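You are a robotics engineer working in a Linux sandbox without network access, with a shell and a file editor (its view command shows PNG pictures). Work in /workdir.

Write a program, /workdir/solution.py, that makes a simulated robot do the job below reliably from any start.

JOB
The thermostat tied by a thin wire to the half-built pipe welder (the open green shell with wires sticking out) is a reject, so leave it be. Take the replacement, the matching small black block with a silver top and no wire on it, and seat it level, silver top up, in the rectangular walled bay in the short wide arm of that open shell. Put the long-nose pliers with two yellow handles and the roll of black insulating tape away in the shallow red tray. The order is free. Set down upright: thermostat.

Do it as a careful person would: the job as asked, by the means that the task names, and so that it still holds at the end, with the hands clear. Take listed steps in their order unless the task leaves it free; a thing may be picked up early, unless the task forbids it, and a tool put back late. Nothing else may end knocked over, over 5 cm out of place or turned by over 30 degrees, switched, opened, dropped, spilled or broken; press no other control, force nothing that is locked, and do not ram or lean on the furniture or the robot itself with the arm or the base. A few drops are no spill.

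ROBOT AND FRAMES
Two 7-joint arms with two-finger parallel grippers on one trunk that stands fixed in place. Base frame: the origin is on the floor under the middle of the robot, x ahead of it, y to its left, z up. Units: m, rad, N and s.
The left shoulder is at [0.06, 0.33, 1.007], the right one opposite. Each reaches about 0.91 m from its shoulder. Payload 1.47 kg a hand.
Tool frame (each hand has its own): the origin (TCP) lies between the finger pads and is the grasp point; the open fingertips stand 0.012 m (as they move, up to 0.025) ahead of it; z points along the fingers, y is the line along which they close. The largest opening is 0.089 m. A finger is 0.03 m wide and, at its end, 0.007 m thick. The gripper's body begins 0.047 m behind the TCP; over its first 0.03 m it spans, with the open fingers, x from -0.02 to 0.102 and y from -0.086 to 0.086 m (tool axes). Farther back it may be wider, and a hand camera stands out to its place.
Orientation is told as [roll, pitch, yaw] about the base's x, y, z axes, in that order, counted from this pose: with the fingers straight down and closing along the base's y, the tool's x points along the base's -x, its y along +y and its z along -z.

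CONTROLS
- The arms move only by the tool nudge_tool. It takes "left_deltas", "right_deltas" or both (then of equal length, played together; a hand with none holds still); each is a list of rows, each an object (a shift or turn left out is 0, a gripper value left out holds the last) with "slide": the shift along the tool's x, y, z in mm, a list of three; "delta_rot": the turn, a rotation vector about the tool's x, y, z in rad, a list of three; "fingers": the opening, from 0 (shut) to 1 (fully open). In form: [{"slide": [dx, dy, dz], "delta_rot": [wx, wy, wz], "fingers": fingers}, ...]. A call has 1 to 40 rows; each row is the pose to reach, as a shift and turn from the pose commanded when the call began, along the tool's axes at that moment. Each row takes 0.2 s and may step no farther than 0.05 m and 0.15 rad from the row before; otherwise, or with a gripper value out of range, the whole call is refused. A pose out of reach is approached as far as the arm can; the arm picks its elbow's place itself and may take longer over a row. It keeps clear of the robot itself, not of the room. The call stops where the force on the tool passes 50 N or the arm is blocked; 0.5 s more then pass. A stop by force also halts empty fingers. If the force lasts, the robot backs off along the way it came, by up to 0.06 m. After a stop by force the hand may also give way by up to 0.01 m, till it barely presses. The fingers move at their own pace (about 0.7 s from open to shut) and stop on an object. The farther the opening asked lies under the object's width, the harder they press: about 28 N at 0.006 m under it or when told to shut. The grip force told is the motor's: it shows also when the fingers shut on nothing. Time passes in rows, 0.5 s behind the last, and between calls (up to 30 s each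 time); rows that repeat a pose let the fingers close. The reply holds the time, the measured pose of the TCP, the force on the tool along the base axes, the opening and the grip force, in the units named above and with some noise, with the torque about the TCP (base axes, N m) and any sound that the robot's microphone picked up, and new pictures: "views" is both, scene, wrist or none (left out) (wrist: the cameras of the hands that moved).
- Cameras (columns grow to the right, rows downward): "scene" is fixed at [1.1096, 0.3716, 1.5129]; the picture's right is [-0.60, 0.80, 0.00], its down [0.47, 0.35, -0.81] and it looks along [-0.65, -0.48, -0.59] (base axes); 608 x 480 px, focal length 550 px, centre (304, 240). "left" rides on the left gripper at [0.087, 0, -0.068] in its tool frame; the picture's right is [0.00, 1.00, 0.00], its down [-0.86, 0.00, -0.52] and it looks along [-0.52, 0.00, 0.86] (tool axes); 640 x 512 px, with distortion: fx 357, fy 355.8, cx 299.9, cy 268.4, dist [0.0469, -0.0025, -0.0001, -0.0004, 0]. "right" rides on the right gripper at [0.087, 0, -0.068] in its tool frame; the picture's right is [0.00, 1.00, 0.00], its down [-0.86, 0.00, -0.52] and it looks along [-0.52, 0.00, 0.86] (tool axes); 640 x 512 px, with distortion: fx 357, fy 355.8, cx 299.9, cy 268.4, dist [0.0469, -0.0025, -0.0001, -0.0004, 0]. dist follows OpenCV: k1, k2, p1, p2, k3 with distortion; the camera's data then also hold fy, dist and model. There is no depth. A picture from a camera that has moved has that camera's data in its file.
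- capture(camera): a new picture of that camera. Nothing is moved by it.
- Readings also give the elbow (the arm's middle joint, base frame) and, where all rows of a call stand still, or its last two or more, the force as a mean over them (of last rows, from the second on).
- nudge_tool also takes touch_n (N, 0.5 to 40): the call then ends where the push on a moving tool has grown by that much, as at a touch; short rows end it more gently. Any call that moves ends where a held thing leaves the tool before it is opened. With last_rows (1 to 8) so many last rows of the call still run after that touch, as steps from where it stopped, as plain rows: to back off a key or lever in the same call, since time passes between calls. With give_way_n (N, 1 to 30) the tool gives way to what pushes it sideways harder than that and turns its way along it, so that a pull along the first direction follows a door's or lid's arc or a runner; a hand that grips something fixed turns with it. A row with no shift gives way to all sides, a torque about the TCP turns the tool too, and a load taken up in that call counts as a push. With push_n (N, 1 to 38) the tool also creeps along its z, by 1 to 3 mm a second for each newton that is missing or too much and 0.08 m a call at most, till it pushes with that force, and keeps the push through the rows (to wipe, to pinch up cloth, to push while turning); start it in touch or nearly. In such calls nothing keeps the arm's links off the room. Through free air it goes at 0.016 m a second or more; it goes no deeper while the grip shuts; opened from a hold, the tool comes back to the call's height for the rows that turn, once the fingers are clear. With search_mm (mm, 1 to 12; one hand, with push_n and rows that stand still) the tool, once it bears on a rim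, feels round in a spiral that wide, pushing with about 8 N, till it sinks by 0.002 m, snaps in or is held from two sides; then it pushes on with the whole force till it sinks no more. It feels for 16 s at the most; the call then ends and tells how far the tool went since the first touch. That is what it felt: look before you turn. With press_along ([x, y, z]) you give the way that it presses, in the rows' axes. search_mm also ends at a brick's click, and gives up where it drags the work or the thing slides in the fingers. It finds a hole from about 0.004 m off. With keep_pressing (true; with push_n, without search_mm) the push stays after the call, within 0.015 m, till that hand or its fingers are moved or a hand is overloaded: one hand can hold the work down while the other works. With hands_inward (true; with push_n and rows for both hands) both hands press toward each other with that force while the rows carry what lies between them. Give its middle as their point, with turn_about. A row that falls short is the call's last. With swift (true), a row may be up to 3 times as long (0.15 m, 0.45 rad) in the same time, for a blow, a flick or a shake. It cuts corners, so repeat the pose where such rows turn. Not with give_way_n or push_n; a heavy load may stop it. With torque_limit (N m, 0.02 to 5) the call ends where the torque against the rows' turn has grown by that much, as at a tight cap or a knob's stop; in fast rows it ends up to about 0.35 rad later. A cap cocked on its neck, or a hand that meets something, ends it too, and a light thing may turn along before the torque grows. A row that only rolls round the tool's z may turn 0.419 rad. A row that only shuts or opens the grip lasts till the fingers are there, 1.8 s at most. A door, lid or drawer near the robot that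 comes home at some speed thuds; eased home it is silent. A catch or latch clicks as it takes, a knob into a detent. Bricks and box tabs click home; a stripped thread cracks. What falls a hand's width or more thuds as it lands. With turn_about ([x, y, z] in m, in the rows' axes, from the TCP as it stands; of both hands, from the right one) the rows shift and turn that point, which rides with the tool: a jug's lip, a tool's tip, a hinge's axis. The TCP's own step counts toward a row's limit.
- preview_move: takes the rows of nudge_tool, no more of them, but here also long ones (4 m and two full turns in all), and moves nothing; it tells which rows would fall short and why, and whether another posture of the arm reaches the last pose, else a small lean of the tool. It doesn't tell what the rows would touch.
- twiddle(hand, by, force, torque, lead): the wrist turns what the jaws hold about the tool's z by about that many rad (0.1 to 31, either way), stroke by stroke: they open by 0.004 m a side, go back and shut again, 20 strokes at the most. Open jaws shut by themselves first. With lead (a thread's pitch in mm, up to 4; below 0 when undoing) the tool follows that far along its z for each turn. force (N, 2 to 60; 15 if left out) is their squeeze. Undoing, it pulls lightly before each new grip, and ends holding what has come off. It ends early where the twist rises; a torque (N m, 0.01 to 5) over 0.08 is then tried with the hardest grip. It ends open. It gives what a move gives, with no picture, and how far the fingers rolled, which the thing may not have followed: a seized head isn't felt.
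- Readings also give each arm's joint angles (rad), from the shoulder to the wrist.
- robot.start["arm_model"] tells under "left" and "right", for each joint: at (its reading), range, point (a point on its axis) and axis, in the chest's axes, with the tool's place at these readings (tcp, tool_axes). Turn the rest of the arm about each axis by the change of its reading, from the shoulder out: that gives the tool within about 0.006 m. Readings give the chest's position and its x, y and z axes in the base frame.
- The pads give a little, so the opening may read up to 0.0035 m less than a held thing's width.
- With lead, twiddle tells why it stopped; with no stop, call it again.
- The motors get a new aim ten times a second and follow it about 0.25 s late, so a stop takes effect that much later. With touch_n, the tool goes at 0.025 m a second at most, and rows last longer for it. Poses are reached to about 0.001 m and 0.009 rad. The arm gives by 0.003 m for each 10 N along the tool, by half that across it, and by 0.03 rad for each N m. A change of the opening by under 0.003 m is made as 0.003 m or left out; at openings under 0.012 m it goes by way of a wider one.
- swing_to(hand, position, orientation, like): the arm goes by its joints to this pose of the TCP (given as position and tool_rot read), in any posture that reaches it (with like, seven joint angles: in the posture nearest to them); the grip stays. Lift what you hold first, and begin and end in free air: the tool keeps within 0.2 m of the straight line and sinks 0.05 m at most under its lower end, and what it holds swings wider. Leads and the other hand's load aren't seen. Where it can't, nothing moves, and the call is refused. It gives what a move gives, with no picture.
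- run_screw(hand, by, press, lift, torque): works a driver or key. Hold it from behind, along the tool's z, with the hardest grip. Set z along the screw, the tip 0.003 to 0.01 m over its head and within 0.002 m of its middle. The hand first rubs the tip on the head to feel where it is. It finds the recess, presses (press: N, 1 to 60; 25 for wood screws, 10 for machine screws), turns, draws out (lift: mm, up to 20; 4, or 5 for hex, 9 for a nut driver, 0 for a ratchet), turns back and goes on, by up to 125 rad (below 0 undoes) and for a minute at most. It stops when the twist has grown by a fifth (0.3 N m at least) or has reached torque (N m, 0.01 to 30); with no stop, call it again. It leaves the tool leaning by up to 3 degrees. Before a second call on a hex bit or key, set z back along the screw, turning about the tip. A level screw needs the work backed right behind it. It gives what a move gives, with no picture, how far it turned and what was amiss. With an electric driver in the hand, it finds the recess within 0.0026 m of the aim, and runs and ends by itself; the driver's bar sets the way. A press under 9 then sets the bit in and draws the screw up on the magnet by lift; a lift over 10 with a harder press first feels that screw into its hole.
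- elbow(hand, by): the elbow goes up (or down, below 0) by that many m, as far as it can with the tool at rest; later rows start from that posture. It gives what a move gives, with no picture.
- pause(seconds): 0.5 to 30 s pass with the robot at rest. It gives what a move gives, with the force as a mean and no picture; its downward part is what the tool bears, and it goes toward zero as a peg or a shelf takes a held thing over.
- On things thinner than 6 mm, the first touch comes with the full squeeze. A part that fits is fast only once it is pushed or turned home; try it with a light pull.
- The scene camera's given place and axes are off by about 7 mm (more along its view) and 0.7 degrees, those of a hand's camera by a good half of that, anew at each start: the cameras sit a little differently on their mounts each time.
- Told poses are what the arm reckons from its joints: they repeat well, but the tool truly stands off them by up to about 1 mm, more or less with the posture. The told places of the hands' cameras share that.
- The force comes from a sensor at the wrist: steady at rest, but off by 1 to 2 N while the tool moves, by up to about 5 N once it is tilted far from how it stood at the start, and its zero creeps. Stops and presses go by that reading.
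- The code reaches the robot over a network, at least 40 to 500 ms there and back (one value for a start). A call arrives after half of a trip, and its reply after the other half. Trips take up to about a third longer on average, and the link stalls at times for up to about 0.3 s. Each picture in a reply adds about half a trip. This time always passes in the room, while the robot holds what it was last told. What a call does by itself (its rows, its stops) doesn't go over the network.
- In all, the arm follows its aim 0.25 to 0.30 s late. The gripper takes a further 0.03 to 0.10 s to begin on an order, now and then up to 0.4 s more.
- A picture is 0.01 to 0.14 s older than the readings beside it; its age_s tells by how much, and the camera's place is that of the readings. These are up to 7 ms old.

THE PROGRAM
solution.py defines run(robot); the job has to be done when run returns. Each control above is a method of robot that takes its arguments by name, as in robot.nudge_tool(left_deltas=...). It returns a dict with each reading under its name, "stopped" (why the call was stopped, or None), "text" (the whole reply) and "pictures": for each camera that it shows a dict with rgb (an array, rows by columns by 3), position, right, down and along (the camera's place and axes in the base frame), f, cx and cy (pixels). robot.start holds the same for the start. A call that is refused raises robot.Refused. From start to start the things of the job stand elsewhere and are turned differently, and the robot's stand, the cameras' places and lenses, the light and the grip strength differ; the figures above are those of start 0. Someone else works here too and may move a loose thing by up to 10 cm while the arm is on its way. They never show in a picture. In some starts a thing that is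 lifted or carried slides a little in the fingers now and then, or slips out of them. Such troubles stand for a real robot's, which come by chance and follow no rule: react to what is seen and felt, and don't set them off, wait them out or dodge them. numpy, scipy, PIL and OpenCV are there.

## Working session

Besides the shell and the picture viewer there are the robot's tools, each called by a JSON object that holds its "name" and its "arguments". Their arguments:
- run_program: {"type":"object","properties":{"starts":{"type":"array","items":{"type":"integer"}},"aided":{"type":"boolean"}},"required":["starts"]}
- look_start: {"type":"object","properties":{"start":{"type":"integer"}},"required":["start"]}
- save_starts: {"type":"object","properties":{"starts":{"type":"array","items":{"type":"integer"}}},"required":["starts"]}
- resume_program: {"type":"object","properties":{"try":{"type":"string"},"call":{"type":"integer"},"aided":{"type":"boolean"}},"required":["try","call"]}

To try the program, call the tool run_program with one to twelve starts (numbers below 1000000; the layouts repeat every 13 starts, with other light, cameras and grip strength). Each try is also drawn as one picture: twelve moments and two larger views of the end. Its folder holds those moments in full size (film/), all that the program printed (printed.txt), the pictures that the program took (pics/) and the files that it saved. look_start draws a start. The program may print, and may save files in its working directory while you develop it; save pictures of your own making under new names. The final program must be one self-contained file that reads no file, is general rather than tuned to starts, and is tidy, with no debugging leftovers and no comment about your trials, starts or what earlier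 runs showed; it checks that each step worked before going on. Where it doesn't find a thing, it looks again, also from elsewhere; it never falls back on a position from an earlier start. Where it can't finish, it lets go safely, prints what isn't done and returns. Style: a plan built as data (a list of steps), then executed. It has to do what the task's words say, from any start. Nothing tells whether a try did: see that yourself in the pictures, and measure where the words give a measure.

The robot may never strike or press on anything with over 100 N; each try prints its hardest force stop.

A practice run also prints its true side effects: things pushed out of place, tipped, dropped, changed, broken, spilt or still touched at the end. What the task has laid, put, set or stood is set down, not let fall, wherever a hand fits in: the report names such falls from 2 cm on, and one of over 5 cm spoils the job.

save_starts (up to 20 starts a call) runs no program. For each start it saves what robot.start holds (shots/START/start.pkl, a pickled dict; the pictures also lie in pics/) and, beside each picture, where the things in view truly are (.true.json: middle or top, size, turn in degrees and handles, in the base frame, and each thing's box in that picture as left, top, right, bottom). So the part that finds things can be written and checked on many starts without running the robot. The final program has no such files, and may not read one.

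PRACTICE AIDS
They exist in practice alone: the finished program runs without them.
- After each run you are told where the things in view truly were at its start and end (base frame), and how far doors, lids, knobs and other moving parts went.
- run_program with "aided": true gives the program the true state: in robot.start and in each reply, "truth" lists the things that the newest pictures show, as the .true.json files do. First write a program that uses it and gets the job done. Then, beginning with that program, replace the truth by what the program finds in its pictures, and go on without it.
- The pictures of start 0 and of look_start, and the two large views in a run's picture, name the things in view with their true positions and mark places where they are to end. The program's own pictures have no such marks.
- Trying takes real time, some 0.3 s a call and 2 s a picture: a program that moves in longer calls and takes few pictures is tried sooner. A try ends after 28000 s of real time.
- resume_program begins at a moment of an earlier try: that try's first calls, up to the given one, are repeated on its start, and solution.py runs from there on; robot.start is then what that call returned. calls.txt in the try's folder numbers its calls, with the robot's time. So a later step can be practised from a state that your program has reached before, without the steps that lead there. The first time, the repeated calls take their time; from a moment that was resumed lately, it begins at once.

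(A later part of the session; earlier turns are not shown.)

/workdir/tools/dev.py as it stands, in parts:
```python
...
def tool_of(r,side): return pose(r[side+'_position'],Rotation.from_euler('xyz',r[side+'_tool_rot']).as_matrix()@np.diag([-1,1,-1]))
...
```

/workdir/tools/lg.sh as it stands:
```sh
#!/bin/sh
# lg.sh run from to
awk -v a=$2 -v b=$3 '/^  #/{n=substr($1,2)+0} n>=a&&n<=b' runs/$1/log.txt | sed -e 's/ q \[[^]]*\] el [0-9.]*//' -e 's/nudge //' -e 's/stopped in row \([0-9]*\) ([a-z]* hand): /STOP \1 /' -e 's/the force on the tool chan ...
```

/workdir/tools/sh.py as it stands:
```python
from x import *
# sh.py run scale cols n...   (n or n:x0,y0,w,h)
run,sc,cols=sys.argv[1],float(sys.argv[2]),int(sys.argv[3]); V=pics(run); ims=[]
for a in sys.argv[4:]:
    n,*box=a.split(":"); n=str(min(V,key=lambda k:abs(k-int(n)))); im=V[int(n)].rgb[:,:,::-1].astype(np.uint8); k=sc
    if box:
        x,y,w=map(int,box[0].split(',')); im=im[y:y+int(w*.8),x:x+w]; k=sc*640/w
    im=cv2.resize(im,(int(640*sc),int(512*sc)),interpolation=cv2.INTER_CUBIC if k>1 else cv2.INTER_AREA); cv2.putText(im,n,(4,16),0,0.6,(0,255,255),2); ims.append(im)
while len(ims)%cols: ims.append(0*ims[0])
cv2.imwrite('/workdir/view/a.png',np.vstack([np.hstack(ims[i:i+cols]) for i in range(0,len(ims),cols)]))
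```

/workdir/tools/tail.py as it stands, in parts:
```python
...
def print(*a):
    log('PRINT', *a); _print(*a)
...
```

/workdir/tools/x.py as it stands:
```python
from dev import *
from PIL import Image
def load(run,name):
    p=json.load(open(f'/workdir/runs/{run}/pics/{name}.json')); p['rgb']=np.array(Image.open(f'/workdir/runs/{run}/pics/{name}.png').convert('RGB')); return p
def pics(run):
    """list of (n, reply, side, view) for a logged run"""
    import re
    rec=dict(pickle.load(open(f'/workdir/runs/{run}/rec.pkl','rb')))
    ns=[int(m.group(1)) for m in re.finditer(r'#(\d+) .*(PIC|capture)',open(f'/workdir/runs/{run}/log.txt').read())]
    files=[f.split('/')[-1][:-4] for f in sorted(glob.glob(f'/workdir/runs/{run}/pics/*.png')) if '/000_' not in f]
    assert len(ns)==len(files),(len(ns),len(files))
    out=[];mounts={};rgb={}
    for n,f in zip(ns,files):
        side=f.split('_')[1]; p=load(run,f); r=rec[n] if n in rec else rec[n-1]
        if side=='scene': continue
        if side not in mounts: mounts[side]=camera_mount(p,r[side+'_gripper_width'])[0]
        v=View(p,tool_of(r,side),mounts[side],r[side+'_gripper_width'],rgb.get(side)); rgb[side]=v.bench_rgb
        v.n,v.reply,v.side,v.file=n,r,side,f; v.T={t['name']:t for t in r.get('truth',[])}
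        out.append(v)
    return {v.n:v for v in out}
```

```bash
cd /workdir && grep -n 'tray is no longer' -B14 runs/012_start28/log.txt | sed -e 's/ q \[[^]]*\] el [0-9.]*//' -e 's/stopped in row \([0-9]*\) ([a-z]* hand): the force on the tool changed.*/STOP \1/' -e 's/nudge //' | grep -v 'spot' | cut -c1-200 | head -16; grep 'LOCATED tray\|PLAN pl\|PRINT\|SET DOWN pl' runs/012_start28/log.txt | cut -c1-175 | sed -n '8,44p'
```

```text
286-  #132 400.2 r n=7 [0.7158, -0.247, 0.8358] w 0.0609 0.4 F [-0.2, 0.2, 0.9] touch  STOP 7
287-  #133 401.4 r n=1 [0.7158, -0.2473, 0.8376] w 0.0609 0.1 F [0.2, 0.0, -0.5]   
288-  #134 403.3 r n=1 [0.7164, -0.2472, 0.8398] w 0.0311 28.0 F [1.9, -0.2, 2.3]    heard: thud
289-  #135 405.7 r n=7 [0.7165, -0.2471, 0.8804] w 0.0311 27.0 F [0.4, 0.1, -2.2]  PIC 
290-    held pliers support 0.72 moved [-0.1 -0.4 -0.1 -0.2  5.2 22.5] at [ 710.3 -178.3  845.7    7.    94.9] 0.1s TRUE [0.707, -0.203, 0.855] yaw -78.0 tilt 5 [0.71, -0.176, 0.848]
291-  #136 407.6 r n=3 [0.7131, -0.2469, 0.873] w 0.0311 27.4 F [0.3, 0.1, -1.9]  PIC 
292-    held pliers support 0.76 moved [-0.2 -0.   0.1 -0.3 -4.9  0.5] at [ 708.7 -175.1  845.6    1.8   94.3] 0.1s TRUE [0.706, -0.2, 0.852] yaw -79.0 tilt 3 [0.709, -0.173, 0.848]
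293-    refit tray support 0.65 moved [  7.    4.4  -0.1  17.5   0.4 101.7] TRUE [0.709, -0.212, 0.818] yaw -18.0 tilt 2 [0.8, 0.836]
294-  #137 409.3 r n=2 [0.7131, -0.2469, 0.8732] w 0.0311 27.0 F [0.2, 0.2, -1.8]  PIC 
295-  #138 411.0 r n=2 [0.7155, -0.2466, 0.8805] w 0.0311 27.6 F [0.1, 0.1, -2.1]   
296-  #139 413.8 r n=9 [0.7155, -0.2473, 0.8485] w 0.0311 27.5 F [0.0, 0.1, 0.8] touch  
297-  #140 415.5 r n=14 [0.7156, -0.2472, 0.8477] w 0.0311 27.6 F [-0.6, -0.3, 1.4] touch  STOP 4
298-SET DOWN pliers off [-1.2 -0.1  7.8 -2.   2.   1.3] tips 9.5
299-  #141 416.9 r n=1 [0.7151, -0.2468, 0.8471] w 0.0508 0.6 F [-0.4, 0.2, -0.2]   
300:PRINT put the long-nose pliers in the red tray: the tray is no longer where it was; looking again
--
PLAN pliers right Tray cost 4.5 pads [-62.    0.    4.5] open 61 lean 7 start [648.  -90.3 800.    0.   -1.8] place [ 712.3 -174.6  804.     1.4   92.8] gaps pick 54.1 place 5
PRINT put the long-nose pliers in the red tray: the pliers is sliding out of the fingers; looking again
LOCATED tray [ 723.7 -203.8  802.5    1.3  153.8] TRUE [0.724, -0.204, 0.818] yaw -26.0 tilt 2 [0.8, 0.836]
PLAN pliers right Tray cost 4.3 pads [-62.    0.    4.5] open 61 lean 7 start [652.5 -80.4 800.    0.   -6.7] place [ 715.8 -176.4  803.9    1.3   92.8] gaps pick 54.4 place 5
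SET DOWN pliers off [ 0.4  0.  -1.1  2.6  0.4 -2.3] tips -0.0
PRINT put the long-nose pliers in the red tray: the pliers is sliding out of the fingers; looking again
LOCATED tray [ 723.5 -203.9  802.2    1.4  153.7] TRUE [0.724, -0.204, 0.818] yaw -26.0 tilt 2 [0.8, 0.836]
PLAN pliers right Tray cost 4.4 pads [-62.    0.    4.5] open 61 lean 7 start [654.4 -80.7 800.    0.   -6.5] place [ 714.2 -178.   803.6    1.4   94.7] gaps pick 54.3 place 5
SET DOWN pliers off [1.2 0.1 5.8 5.6 2.1 7.4] tips 6.6
LOCATED tray [ 723.7 -203.6  802.5    1.8  153.7] TRUE [0.724, -0.204, 0.818] yaw -26.0 tilt 2 [0.8, 0.835]
PLAN pliers right Tray cost 3.9 pads [-62.    0.    4.5] open 53 lean 2 start [ 712.6 -178.1  807.3    6.1   96.1] place [ 714.2 -175.7  803.1    1.9   92.7] gaps pick 4.4 pla
SET DOWN pliers off [ 0.3 -0.2  5.3  2.6  1.4 -0.4] tips 5.4
LOCATED tray [ 720.6 -205.5  802.2    1.8  155. ] TRUE [0.721, -0.206, 0.818] yaw -25.0 tilt 2 [0.8, 0.835]
LOCATED tray [ 720.6 -205.6  802.7    1.8  155. ] TRUE [0.721, -0.206, 0.818] yaw -25.0 tilt 2 [0.8, 0.835]
LOCATED tray [ 720.5 -205.4  802.2    1.8  155. ] TRUE [0.721, -0.206, 0.818] yaw -25.0 tilt 2 [0.8, 0.835]
PLAN pliers right Tray cost 3.6 pads [-72.    0.    4.5] open 61 lean 7 start [ 710.2 -177.4  805.5    6.7   93.7] place [ 710.2 -175.6  803.2    2.    94. ] gaps pick 5.8 pla
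SET DOWN pliers off [-1.2 -0.1  7.8 -2.   2.   1.3] tips 9.5
PRINT put the long-nose pliers in the red tray: the tray is no longer where it was; looking again
LOCATED tray [ 709.2 -211.9  802.3    1.6  161. ] TRUE [0.71, -0.212, 0.818] yaw -19.0 tilt 2 [0.8, 0.835]
PLAN pliers right Tray cost 1.3 pads [-55.    0.    4.5] open 61 lean 13 start [ 698.4 -180.9  822.5    8.7  103.4] place [ 698.8 -186.2  803.6    1.9  102. ] gaps pick 6.8 pl
SET DOWN pliers off [-0.  -0.2 13.3 -5.1 -3.1  3. ] tips 14.8
SET DOWN pliers off [ 0.3 -0.9 11.4  2.4  2.9 -5.1] tips 11.3
SET DOWN pliers off [-0.6  0.2 13.4 -0.3  2.3  1.6] tips 10.8
SET DOWN pliers off [ 0.3 -0.7  1.7 -0.7 -3.1  1.8] tips -2.2
PRINT put the long-nose pliers in the red tray: the pliers does not go down into its place; looking again
LOCATED tray [ 709.6 -211.2  802.3    1.8  160.6] TRUE [0.71, -0.211, 0.818] yaw -19.0 tilt 2 [0.8, 0.835]
PLAN pliers right Tray cost 3.7 pads [-62.    0.    4.5] open 53 lean 10 start [ 692.4 -182.3  823.1    6.1  111.2] place [ 700.1 -184.9  803.6    1.9  103.7] gaps pick 4.7 pl
SET DOWN pliers off [ 0.  -0.8 -2.2  3.9  1.5 -0.4] tips -4.1
PRINT put the long-nose pliers in the red tray: the pliers is sliding out of the fingers; looking again
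LOCATED tray [ 708.4 -210.5  802.3    1.8  159.4] TRUE [0.709, -0.211, 0.818] yaw -21.0 tilt 2 [0.8, 0.835]
PLAN pliers right Tray cost 5.9 pads [-62.    0.    4.5] open 53 lean 26 start [ 696.4 -179.5  809.2    6.6  108.1] place [ 699.7 -184.2  803.5    1.9  102.3] gaps pick 3.6 pl
SET DOWN pliers off [  0.2  -1.4   8.7 -10.8  -0.6   2.8] tips 4.5
LOCATED tray [ 707.9 -211.   802.4    1.7  159.4] TRUE [0.708, -0.211, 0.818] yaw -20.0 tilt 2 [0.8, 0.835]
PLAN pliers right Tray cost 2.3 pads [-62.    0.    4.5] open 61 lean 13 start [ 698.6 -183.8  807.5    6.4  101.7] place [ 701.2 -187.   803.3    2.   102.4] gaps pick 4.4 pl
SET DOWN pliers off [ 0.4  0.1  8.4  2.9  2.8 -2.7] tips 7.7
LOCATED tray [ 705.  -211.7  802.2    1.7  160.6] TRUE [0.705, -0.212, 0.818] yaw -19.0 tilt 2 [0.8, 0.835]
PLAN pliers right Tray cost 4.1 pads [-55.    0.    4.5] open 53 lean 7 start [ 698.8 -186.8  808.     6.8  103.2] place [ 696.4 -187.4  803.4    1.9  103.6] gaps pick 3.2 pla
```

```bash
cd /workdir && grep 'LOCATED tray\|PRINT' runs/012_start28/log.txt | cut -c1-130 | awk '!s[substr($0,50,60)]++' | head -40; grep -n 'PIC' runs/012_start28/log.txt | grep ' r ' | awk '{print $2}' | tr '\n' ' '; cd tools; python sh.py 012_start28 0.5 4 21 33 100 105 120 135 143 160 215 260 290 305
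```

```text
LOCATED tray [ 724.1 -209.   800.7    0.7  160.7] TRUE [0.725, -0.209, 0.816] yaw -19.0 tilt 1 [0.8, 0.833]
LOCATED tray [ 723.2 -203.6  803.     1.4  153.7] TRUE [0.724, -0.203, 0.818] yaw -26.0 tilt 2 [0.8, 0.836]
PRINT put the long-nose pliers in the red tray: the pliers is sliding out of the fingers; looking again
LOCATED tray [ 723.7 -203.8  802.5    1.3  153.8] TRUE [0.724, -0.204, 0.818] yaw -26.0 tilt 2 [0.8, 0.836]
LOCATED tray [ 723.7 -203.6  802.5    1.8  153.7] TRUE [0.724, -0.204, 0.818] yaw -26.0 tilt 2 [0.8, 0.835]
LOCATED tray [ 720.6 -205.5  802.2    1.8  155. ] TRUE [0.721, -0.206, 0.818] yaw -25.0 tilt 2 [0.8, 0.835]
PRINT put the long-nose pliers in the red tray: the tray is no longer where it was; looking again
LOCATED tray [ 709.2 -211.9  802.3    1.6  161. ] TRUE [0.71, -0.212, 0.818] yaw -19.0 tilt 2 [0.8, 0.835]
PRINT put the long-nose pliers in the red tray: the pliers does not go down into its place; looking again
LOCATED tray [ 709.6 -211.2  802.3    1.8  160.6] TRUE [0.71, -0.211, 0.818] yaw -19.0 tilt 2 [0.8, 0.835]
LOCATED tray [ 708.4 -210.5  802.3    1.8  159.4] TRUE [0.709, -0.211, 0.818] yaw -21.0 tilt 2 [0.8, 0.835]
LOCATED tray [ 707.9 -211.   802.4    1.7  159.4] TRUE [0.708, -0.211, 0.818] yaw -20.0 tilt 2 [0.8, 0.835]
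LOCATED tray [ 705.  -211.7  802.2    1.7  160.6] TRUE [0.705, -0.212, 0.818] yaw -19.0 tilt 2 [0.8, 0.835]
LOCATED tray [ 670.5 -217.2  802.3    2.2  164.6] TRUE [0.671, -0.217, 0.818] yaw -15.0 tilt 2 [0.8, 0.836]
PRINT put the long-nose pliers in the red tray: the fingers met something beside the pliers; looking again
LOCATED tray [ 676.5 -214.4  802.3    2.1  160.5] TRUE [0.678, -0.214, 0.818] yaw -19.0 tilt 2 [0.8, 0.836]
LOCATED tray [ 680.3 -212.9  802.     2.1  158.1] TRUE [0.681, -0.212, 0.818] yaw -22.0 tilt 2 [0.8, 0.836]
LOCATED tray [ 683.8 -211.6  802.5    2.1  155.8] TRUE [0.685, -0.211, 0.818] yaw -24.0 tilt 2 [0.8, 0.836]
PRINT put the long-nose pliers in the red tray: the fingers did not close on the pliers; looking again
LOCATED tray [ 699.1 -209.3  802.2    2.3  147.4] TRUE [0.7, -0.209, 0.818] yaw -32.0 tilt 2 [0.8, 0.835]
LOCATED tray [ 651.3 -238.1  802.8    2.2  140.1] TRUE [0.651, -0.238, 0.818] yaw -40.0 tilt 2 [0.8, 0.835]
PRINT done: seat the spare thermostat in the shell's bay
PRINT done: put the insulating tape in the red tray
PRINT done: put the long-nose pliers in the red tray
#2 #24 #25 #26 #27 #31 #32 #37 #38 #39 #40 #41 #42 #48 #49 #55 #56 #57 #58 #64 #65 #69 #70 #71 #72 #78 #79 #85 #86 #87 #88 #94 #95 #100 #101 #102 #103 #109 #110 #115 #116 #117 #123 #124 #125 #126 #127 #128 #129 #135 #136 #137 #143 #144 #145 #146 #152 #153 #156 #157 #161 #162 #165 #171 #172 #173 #174 #180 #181 #187 #188 #189 #190 #196 #197 #202 #203 #204 #205 #211 #212 #217 #218 #219 #225 #226 #227 #228 #229 #230 #231 #237 #238 #239 #244 #245 #246 #247 #251 #252 #253 #254 #258 #259 #260 #261 #265 #266 #267 #268 #276 #277 #278 #284 #285 #286 #287 #288 #289 #290 #294 #295 #296 #301 #302 #303 #304 #305 
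```

View /workdir/view/a.png

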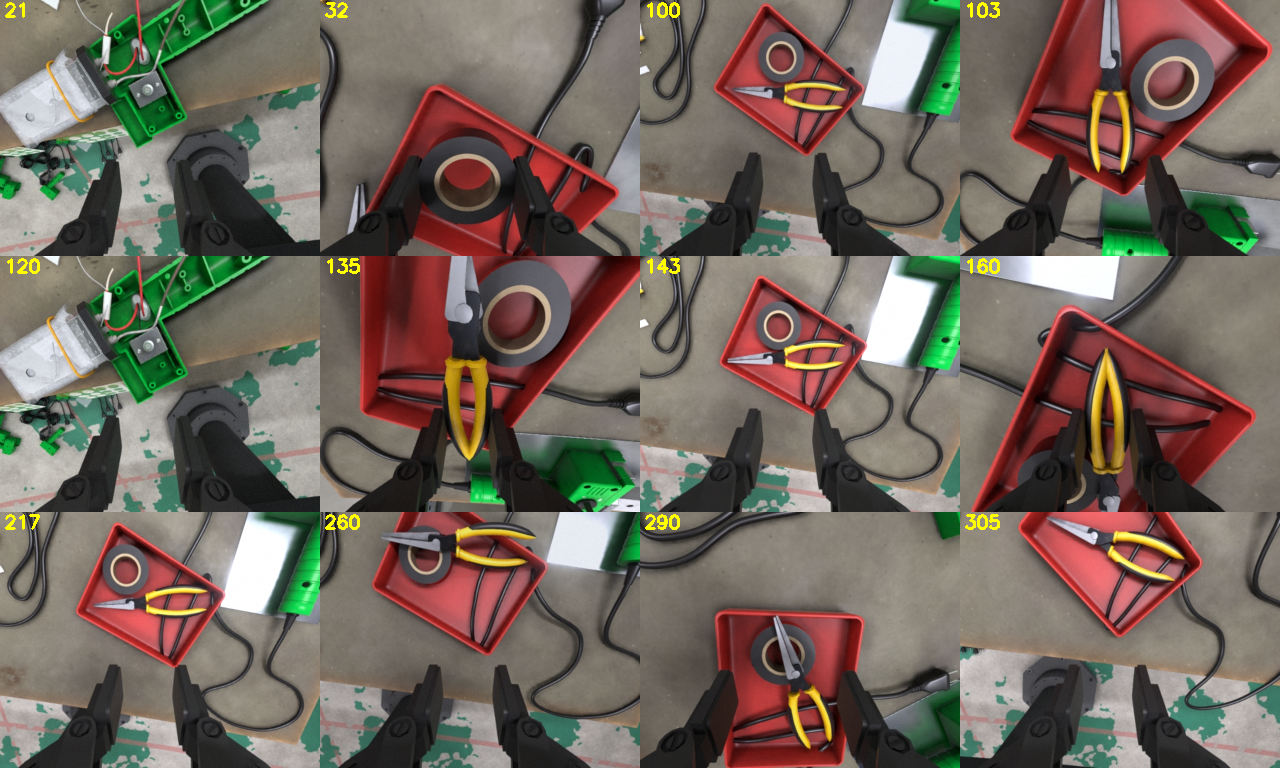

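```bash
cd /workdir && cat > tools/tr.py <<'EOF'
import sys,pickle
name=sys.argv[2]; last=None
for n,r in pickle.load(open(f'/workdir/runs/{sys.argv[1]}/rec.pkl','rb')):
    if len(sys.argv)>3 and n>int(sys.argv[3]): break
    for t in r.get('truth',[]):
        if t['name']==name:
            k=(t.get('centre',t.get('top')),t.get('yaw'),t.get('tilt'))
            if k!=last: print(n,r['time'],*k)
            last=k
EOF
python tools/tr.py 012_start28 'thermostat tray' 60; sh tools/lg.sh 012_start28 30 38 190 | grep -v spot; echo; python tools/tr.py 012_start13 'thermostat tray' 60;  echo; python tools/tr.py 012_start24 'thermostat tray' 160; grep 'PRINT' runs/012_start24/log.txt | head -8
```

```text
1 5.9 [0.725, -0.209, 0.816] -19.0 1
34 148.4 [0.727, -0.21, 0.816] -19.0 0
35 149.8 [0.723, -0.202, 0.819] -27.0 3
36 151.6 [0.724, -0.203, 0.818] -26.0 2
  #30 135.0 r n=1 [0.5652, -0.3985, 0.8256] w 0.0605 27.9 F [0.0, 0.0, -0.6]   
  #31 137.4 r n=7 [0.5647, -0.3987, 0.8662] w 0.0605 27.7 F [0.1, 0.2, -0.8]  PIC 
    held tape support 1.00 moved [ 0.1  0.4 -0.3 -1.6 -7.6 -0.2] at [ 568.3 -399.4  839.7    1.   -15.1] 0.1s TRUE [0.569, -0.4, 0.85] yaw -118.0 tilt 0 [0.841, 0.86]
  #32 142.0 r n=16 [0.7547, -0.1855, 0.8672] w 0.0605 27.2 F [0.1, -0.1, -0.6]  PIC 
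    held tape support 1.00 moved [ 0.1 -0.4  0.2 -0.7 -1.4  0. ] at [ 758.3 -185.1  840.9    1.    10.6] 0.1s TRUE [0.759, -0.185, 0.851] yaw -93.0 tilt 0 [0.841, 0.86]
    refit tray support 0.94 moved [ 0.8  0.3  1.1 10.4  1.9  3.8] TRUE [0.725, -0.209, 0.816] yaw -19.0 tilt 1 [0.8, 0.833]
  #33 145.2 r n=8 [0.7538, -0.1846, 0.8395] w 0.0605 28.1 F [0.2, -0.1, -1.1] touch  
  #34 148.4 r n=15 [0.7544, -0.1848, 0.8303] w 0.0605 27.3 F [0.3, 0.0, 0.7] touch  STOP 11 touch
SET DOWN tape off [ 1.   0.   0.3  3.9 -5.3 -5.2] tips 2.7
  #35 149.8 r n=1 [0.7541, -0.1856, 0.8307] w 0.0665 0.1 F [0.7, 0.1, 0.0]   
  #36 151.6 r n=4 [0.7538, -0.1851, 0.8852] w 0.0665 0.1 F [0.2, -0.1, -0.3]   
  #37 153.5 r n=5 [0.6662, -0.2212, 0.9964] w 0.0364 0.0 F [0.3, 0.0, -0.4]  PIC 
LOCATED tray [ 723.2 -203.6  803.     1.4  153.7] TRUE [0.724, -0.203, 0.818] yaw -26.0 tilt 2 [0.8, 0.836]
  #38 156.1 r n=3 [0.703, -0.1984, 0.9452] w 0.0364 0.1 F [0.3, 0.0, -0.4]  PIC 

1 5.8 [0.74, -0.25, 0.822] -75.0 5
32 126.4 [0.74, -0.25, 0.819] -75.0 4
33 129.6 [0.741, -0.251, 0.817] -74.0 1
34 130.8 [0.738, -0.253, 0.818] -75.0 2
35 132.3 [0.738, -0.253, 0.818] -75.0 3
49 168.8 [0.738, -0.252, 0.818] -74.0 3
50 171.1 [0.739, -0.253, 0.816] -74.0 0
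51 172.2 [0.743, -0.257, 0.816] -76.0 1
52 173.9 [0.743, -0.256, 0.817] -76.0 2

1 5.8 [0.819, -0.167, 0.817] -90.0 1
104 343.1 [0.819, -0.167, 0.815] -90.0 0
136 408.9 [0.819, -0.168, 0.815] -89.0 0
PRINT seat the spare thermostat in the shell's bay: the thermostat is no longer where it was; looking again
PRINT seat the spare thermostat in the shell's bay: the left arm stopped in row 5 (left hand): the held thing left the tool; the commanded pose is now the measured one; looking again
PRINT seat the spare thermostat in the shell's bay: the thermostat has slipped in the fingers; looking again
PRINT put the insulating tape in the red tray: the right arm stopped in row 7 (right hand): the held thing left the tool; the commanded pose is now the measured one; looking again
PRINT put the insulating tape in the red tray: the tray is no longer where it was; looking again
PRINT put the long-nose pliers in the red tray: the pliers is sliding out of the fingers; looking again
PRINT put the long-nose pliers in the red tray: the pliers is sliding out of the fingers; looking again
PRINT put the long-nose pliers in the red tray: the fingers met something beside the pliers; looking again
```

```bash
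cd /workdir && cat > /tmp/c.py <<'EOF'
import sys; sys.path.insert(0,'/workdir/tools')
from x import *
for run in ('013_start27','013_start28','013_start30'):
    rec=dict(pickle.load(open(f'/workdir/runs/{run}/rec.pkl','rb')))
    H=pickle.load(open(f'/workdir/runs/{run}/held.pkl','rb')); out=[]
    for n,tag,held,pads in H:
        if tag=='up': k=n; 
        r=rec[n]; r0=rec[k-5] if 'right_wrist_force' in rec[k-5] else None
        F=np.array(r['right_wrist_force'])-r0['right_wrist_force']; T=np.array(r['right_wrist_torque'])-r0['right_wrist_torque']
        w=tool_of(r,'right')@held; ax=w[:3,0]; 
        d=-(T@w[:3,1])/F[2]
        out.append((F[2],1e3*(d+(tool_of(r,'right')[:3,3]-w[:3,3])@ax)))
    print(run,np.mean(out,0),np.std(out,0)/np.sqrt(len(out)))
EOF
python /tmp/c.py; cd tools; python sh.py 013_start28 0.6 3 9:170,150,300 24:170,150,300 69:170,150,300 9 24 69
```

```text
013_start27 [ -1.59 -41.91] [0.05 5.3 ]
013_start28 [ -1.63 -57.07] [0.05 3.94]
013_start30 [ -1.59 -34.02] [0.13 9.73]
```

View /workdir/view/a.png

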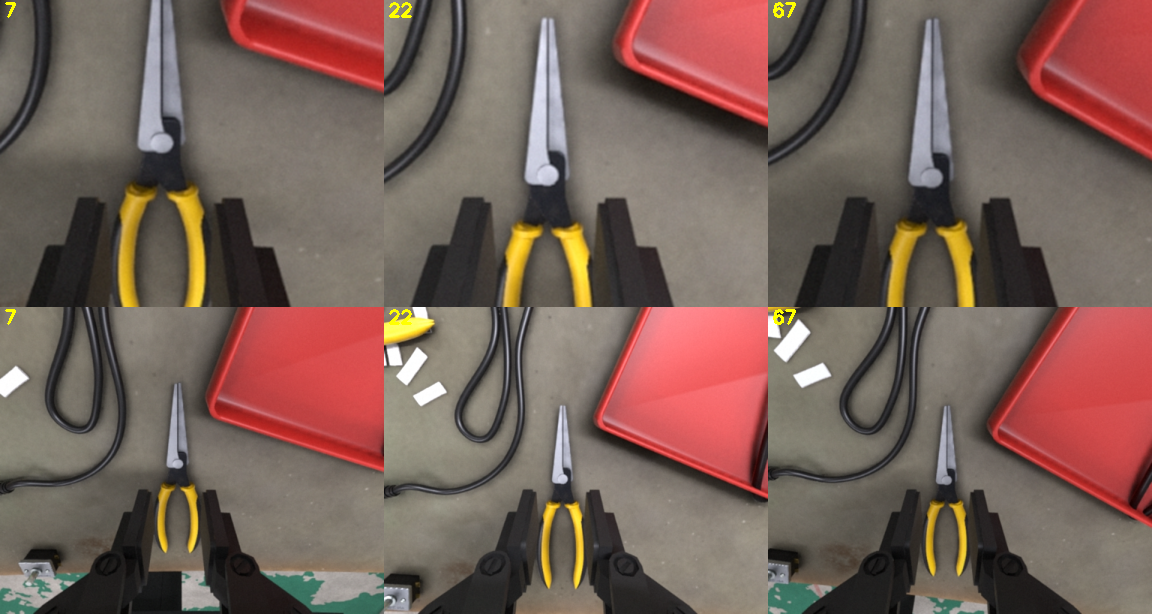

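```bash
cd /workdir && ls && wc -l src/*.py && cat build.sh && cat src/10_geometry.py src/20_views.py
```

```text
__pycache__
build.sh
pics
runs
shots
solution.py
src
src_v1
start0
tools
view
   97 src/10_geometry.py
  210 src/20_views.py
  284 src/30_things.py
   27 src/40_calibration.py
  144 src/50_hand.py
  277 src/60_planning.py
  328 src/70_job.py
 1367 total
#!/bin/sh
cd /workdir
if [ "$1" = final ]; then cat src/*.py > solution.py; else cat src/*.py tools/tail.py > solution.py; fi
python -m py_compile solution.py && wc -l solution.py
"""Seat the spare thermostat in the pipe welder's bay; put pliers and tape in the red tray.

Things are found by matching their shapes in the hand cameras' pictures. Grasps and places
are chosen by checking the gripper's shape and the arm's reach against what was seen.
Lengths are in m and angles in rad; a pose is a 4 x 4 matrix in the base frame.
"""
from collections import Counter
from dataclasses import dataclass
from itertools import product

import cv2
import numpy as np
from scipy.spatial.transform import Rotation

MM = 0.001
BENCH = 0.800                               # height of the bench top
UP = np.array([0.0, 0.0, 1.0])


class Trouble(Exception):
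    """A step did not work; the text says why."""


# ---------------------------------------------------------------- poses

def turn(vector):
    return Rotation.from_rotvec(vector).as_matrix()


def pose(position=(0, 0, 0), rotation=None):
    matrix = np.tile(np.eye(4), (*np.shape(position)[:-1], 1, 1))
    matrix[..., :3, 3] = position
    if rotation is not None:
        matrix[..., :3, :3] = rotation
    return matrix


def flat_pose(x, y, z, yaw):
    return pose((x, y, z), turn(yaw * UP))


def shifted(matrix, shift):
    return pose(matrix[:3, 3] + shift, matrix[:3, :3])


def moved(matrix, points):
    return np.asarray(points) @ matrix[:3, :3].T + matrix[:3, 3]


def placed(poses, points):
    """The points as they lie at each of the poses."""
    return points @ np.swapaxes(poses[..., :3, :3], -1, -2) + poses[..., None, :3, 3]


def inverse(matrix):
    return np.linalg.inv(matrix)


def nudged(matrix, change):
    """A pose shifted and turned about its own origin, along its own axes."""
    return matrix @ pose(change[..., :3], turn(change[..., 3:]))


def difference(start, end):
    """The shift and turn that nudge one pose into the other."""
    offset = inverse(start) @ end
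    return np.r_[offset[:3, 3], Rotation.from_matrix(offset[:3, :3]).as_rotvec()]


def heading(matrix):
    return np.arctan2(matrix[1, 0], matrix[0, 0])


def tilt(matrix):
    return np.arccos(np.clip(matrix[2, 2], -1, 1))


def on_bench(matrix):
    return flat_pose(*matrix[:2, 3], BENCH, heading(matrix))


def apart(a, b):
    """Distance between two poses as seen from above."""
    return np.linalg.norm(a[:2, 3] - b[:2, 3])


def wrapped(angle, period=2 * np.pi):
    return (angle + period / 2) % period - period / 2


def unit(vectors):
    return vectors / (np.linalg.norm(vectors, axis=-1, keepdims=True) + 1e-12)


def bearing(angle):
    return np.array([np.cos(angle), np.sin(angle), 0.0])


# ---------------------------------------------------------------- pictures

FULL_OPENING = 0.0888
CAMERA_DIP = np.radians(31.2)
CAMERA_ON_TOOL = pose((0.087, 0, -0.068), np.array([
    [0, -np.cos(CAMERA_DIP), -np.sin(CAMERA_DIP)],
    [1, 0, 0],
    [0, -np.sin(CAMERA_DIP), np.cos(CAMERA_DIP)]]))


def fingertip(opening):
    """How far the fingertips stand ahead of the TCP; they ride on swinging links."""
    return np.sqrt(0.055 ** 2 - (opening / 2 - 0.009) ** 2) - 0.030


def sample(image, pixels):
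    """A picture's values at a two-dimensional array of pixels."""
    pixels = np.nan_to_num(pixels).clip(-1e4, 1e4).astype(np.float32)
    return cv2.remap(image, pixels[..., 0], pixels[..., 1], cv2.INTER_LINEAR,
                     borderMode=cv2.BORDER_REPLICATE)


def blur(image, sigma):
    return cv2.GaussianBlur(image, (0, 0), sigma)


def ramp(values, zero, one):
    return np.clip((values - zero) / (one - zero), 0, 1)


class View:
    """A hand camera's picture, taken with the tool at `tool`; `mount` is the camera's pose on the tool."""

    def __init__(self, picture, tool, mount=CAMERA_ON_TOOL, opening=None, bench_rgb=None):
        self.rgb = picture["rgb"].astype(np.float32)
        self.focal = np.array([picture["f"], picture.get("fy", picture["f"])])
        self.centre = np.array([picture["cx"], picture["cy"]])
        self.radial = np.array(picture.get("dist", (0, 0)))[:2]
        self.tool, self.camera = tool, tool @ mount
        self.eye = self.camera[:3, 3]
        self.clear = np.zeros(self.rgb.shape[:2], np.float32)
        self.clear[3:-3, 3:-3] = 1
        if opening is not None:
            self.hide_fingers(opening)
        self.bench_rgb = self.commonest_colour() if bench_rgb is None else bench_rgb
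        self.colours = {}

    def commonest_colour(self):
        """The bench's colour: the median of the dull pixels over the work area."""
        points = np.mgrid[0.6:0.95:0.005, -0.45:0.3:0.005, BENCH:BENCH:1j].reshape(3, -1).T
        colours = sample(self.rgb, self.pixels(points)[None])[0] + 8
        dull = self.shows(points) & (colours.max(axis=1) < 1.7 * colours.min(axis=1))
        return np.median(colours[dull] if dull.any() else colours, axis=0)

    def hide_fingers(self, opening):
        tip, half = fingertip(opening), opening / 2
        for side in (1, -1):
            corners = [(x, side * (half + y), tip + z) for x in (-0.016, 0.016) for y, z in
                       ((0, 0), (0.008, 0), (0.014, -0.008), (0.024, -0.05), (-0.004, -0.06))]
            self.hide(moved(self.tool, corners))

    def hide(self, points):
        """Leave out the part of the picture that lies behind these points."""
        cv2.fillConvexPoly(self.clear, cv2.convexHull(self.pixels(points).astype(np.int32)), 0)

    def pixels(self, points):
        local = (np.asarray(points) - self.eye) @ self.camera[:3, :3]
        ray = local[..., :2] / np.maximum(local[..., 2:], 1e-3)
        square = np.minimum(np.sum(ray * ray, axis=-1, keepdims=True), 4.0)
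        return self.centre + self.focal * ray * (1 + square * (self.radial[0] + square * self.radial[1]))

    def shows(self, points):
        return sample(self.clear, self.pixels(points).reshape(1, -1, 2))[0] > 0.99

    def scale(self, point):
        """Pixels per mm at a point."""
        return self.focal[0] * MM / max((point - self.eye) @ self.camera[:3, 2], 0.03)

    def channel(self, name):
        """A mix of the picture's colours in which one material stands out bright."""
        red, green, blue = cv2.split(self.rgb)
        return {"grey": lambda: (red + green + blue) / 3,
                "steel": lambda: 2 * blue - np.maximum(red, green),
                "green": lambda: green - 0.5 * np.maximum(red, blue),
                "yellow": lambda: np.minimum(red, green) - blue,
                "red": lambda: 200 * (red - green) / (red + green + 30)}[name]()

    def colour(self, name):
        """How much each pixel looks like a material, from 0 to 1; "not ..." gives the rest."""
        if name.startswith("not "):
            return 1 - self.colour(name[4:])
        if name not in self.colours:
            red, green, blue = cv2.split(np.log((blur(self.rgb, 0.7) + 8) / self.bench_rgb))
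            rosy, cool, light = red - green, blue - (red + green) / 2, (red + green + blue) / 3
            self.colours[name] = {
                "red": lambda: ramp(rosy, 0.25, 0.45) * ramp(blue - green, -0.4, -0.2),
                "yellow": lambda: ramp(cool, -0.3, -0.55) * ramp(np.abs(rosy), 0.45, 0.3),
                "green": lambda: ramp(rosy, -0.4, -0.7) * ramp(blue - green, -0.25, -0.45),
                "steel": lambda: ramp(cool, 0.04, 0.11) * ramp(light, -0.6, -0.3) * ramp(np.abs(rosy), 0.4, 0.25),
                "black": lambda: ramp(cool, 0.04, 0.12) * ramp(light, 0.5, 0.25),
                "card": lambda: ramp(light, -0.25, 0.05) * ramp(np.abs(cool + 0.07), 0.2, 0.12),
                "bench": lambda: ramp(np.abs(cool + 0.1), 0.26, 0.18) * ramp(np.abs(light + 0.1), 0.6, 0.4)
                * ramp(np.abs(rosy), 0.35, 0.2)}[name]()
        return self.colours[name]


# ---------------------------------------------------------------- fitting outlines to a picture

RISE, FALL, STEP, RIDGE = range(4)          # what the picture does across a line, going outward


def line(start, end, outward, kind, spacing=1.5):
    """Samples along a straight edge given in mm: rows of point, tangent, outward, kind."""
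    start, end = np.array(start, float), np.array(end, float)
    count = max(2, int(np.linalg.norm(end - start) / spacing) + 1)
    rest = np.r_[unit(end - start), outward, kind]
    return np.c_[np.linspace(start, end, count) * MM, np.tile(rest, (count, 1))]


def circle(x, y, z, radius, kind, count=16):
    angles = np.linspace(0, 2 * np.pi, count, endpoint=False)
    outward = np.c_[np.cos(angles), np.sin(angles), np.zeros(count)]
    return np.c_[(radius * outward + (x, y, z)) * MM, np.cross(UP, outward), outward, np.full(count, kind)]


def project_outline(view, outline, where):
    """Pixels of an outline's samples, with unit tangents and outward normals."""
    points = outline[:, :3]
    pixels = view.pixels(moved(where, points))
    tangent = unit(view.pixels(moved(where, points + 1e-4 * outline[:, 3:6])) - pixels)
    outward = view.pixels(moved(where, points + 1e-4 * outline[:, 6:9])) - pixels
    normal = tangent[:, ::-1] * (1, -1)
    return pixels, tangent, normal * np.sign(np.sum(normal * outward, axis=1, keepdims=True))


def edge_response(image, pixels, tangent, normal, kinds, reach, ridge):
    """How well each sample's kind of edge shows at each offset along its normal."""
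    pad = int(round(2 * max(ridge, 1.0)))
    steps = np.arange(-2 * reach - pad, 2 * reach + pad + 1) / 2
    across = pixels[:, None] + steps[:, None] * normal[:, None]
    profile = sum(sample(image, across + k * tangent[:, None]) for k in (-1.2, 0, 1.2)) / 3
    middle = np.arange(pad, len(steps) - pad)
    rise = profile[:, middle + 2] - profile[:, middle - 2]
    sides = profile[:, middle + pad], profile[:, middle - pad]
    crest = profile[:, middle] - 0.5 * (sides[0] + sides[1]) - 0.15 * np.abs(sides[0] - sides[1])
    response = np.choose(kinds[:, None], [rise, -rise, np.abs(rise), crest])
    return steps[middle], response


def find_edges(image, pixels, tangent, normal, kinds, reach, ridge):
    """Offset (px) of the best edge near each sample, and its strength."""
    steps, response = edge_response(image, pixels, tangent, normal, kinds, reach, ridge)
    best = np.argmax(response * np.exp(-0.5 * (steps / reach) ** 2), axis=1)
    rows, inner = np.arange(len(best)), best.clip(1, len(steps) - 2)
    before, peak, after = (response[rows, inner + k] for k in (-1, 0, 1))
    fraction = np.clip(0.5 * (before - after) / np.minimum(before - 2 * peak + after, -1e-6), -1, 1)
    return steps[inner] + 0.5 * fraction, np.where(best == inner, peak, 0)


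def fit_outline(shots, start, prior, spread, reaches, contrast, ridge=2.0, least=0.7):
    """Move an outline from `start` onto the edges in `shots`: triples of view, image and outline.

    `spread` says how far each of the six coordinates may stray from `prior`. Gives the pose
    and the support: the share of the visible outline that lies on an edge of that contrast.
    No less than the share `least` of the outline counts as visible.
    """
    def misses(x):
        where = nudged(prior, x * spread)
        return np.concatenate([np.sum((view.pixels(moved(where, points)) - targets) * normal, axis=1)
                               for view, points, targets, normal in matches])

    spread = np.array(spread, float)
    change = difference(prior, start) / spread
    for reach in reaches:
        matches, trust, count = [], [], 0
        for view, image, outline in shots:
            pixels, tangent, normal = project_outline(view, outline, nudged(prior, change * spread))
            offsets, strength = find_edges(image, pixels, tangent, normal, outline[:, 9].astype(int), reach, ridge)
            visible = sample(view.clear, pixels[None])[0] > 0.99
            used = visible & (strength > contrast)
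            matches.append((view, outline[used, :3], (pixels + offsets[:, None] * normal)[used], normal[used]))
            trust = np.r_[trust, np.minimum(strength[used] / (3 * contrast), 1)]
            count += max(visible.sum(), least * len(outline))
        for _ in range(5):
            miss = misses(change)
            slope = np.array([(misses(change + 0.01 * axis) - miss) / 0.01 for axis in np.eye(6)])
            weighted = slope * trust / (1 + (miss / max(0.6, reach / 3)) ** 2)
            change = change - np.linalg.solve(weighted @ slope.T + np.eye(6), weighted @ miss + change)
    return nudged(prior, change * spread), np.sum(np.abs(misses(change)) < 1.3) / count


def ranked(shots, poses, contrast, width):
    """The poses, first those at which the outline shows best; `width` is that of its edges."""
    scores = 0
    for view, image, outline in shots:
        inward, middle, outward = (view.pixels(placed(poses, outline[:, :3] + across * outline[:, 6:9]))
                                   for across in (-width, 0, width))
        inner, outer = sample(image, inward), sample(image, outward)
        crest = sample(image, middle) - np.maximum(outer, inner)
        response = np.choose(outline[:, 9].astype(int), [outer - inner, inner - outer, np.abs(outer - inner), crest])
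        scores = scores + np.sum(np.tanh(response / contrast) * sample(view.clear, middle), axis=1)
    return poses[np.argsort(-scores)]


def poses_around(where, spans, step, turns=((0, 0, 0),)):
    """A pose shifted over a grid along its own axes, with each of the turns."""
    ticks = [np.arange(-round(span / step), round(span / step) + 1) * step for span in spans]
    shifts = np.stack(np.meshgrid(*ticks), axis=-1).reshape(-1, 3)
    return nudged(where, np.hstack([np.tile(shifts, (len(turns), 1)), np.repeat(turns, len(shifts), axis=0)]))
```

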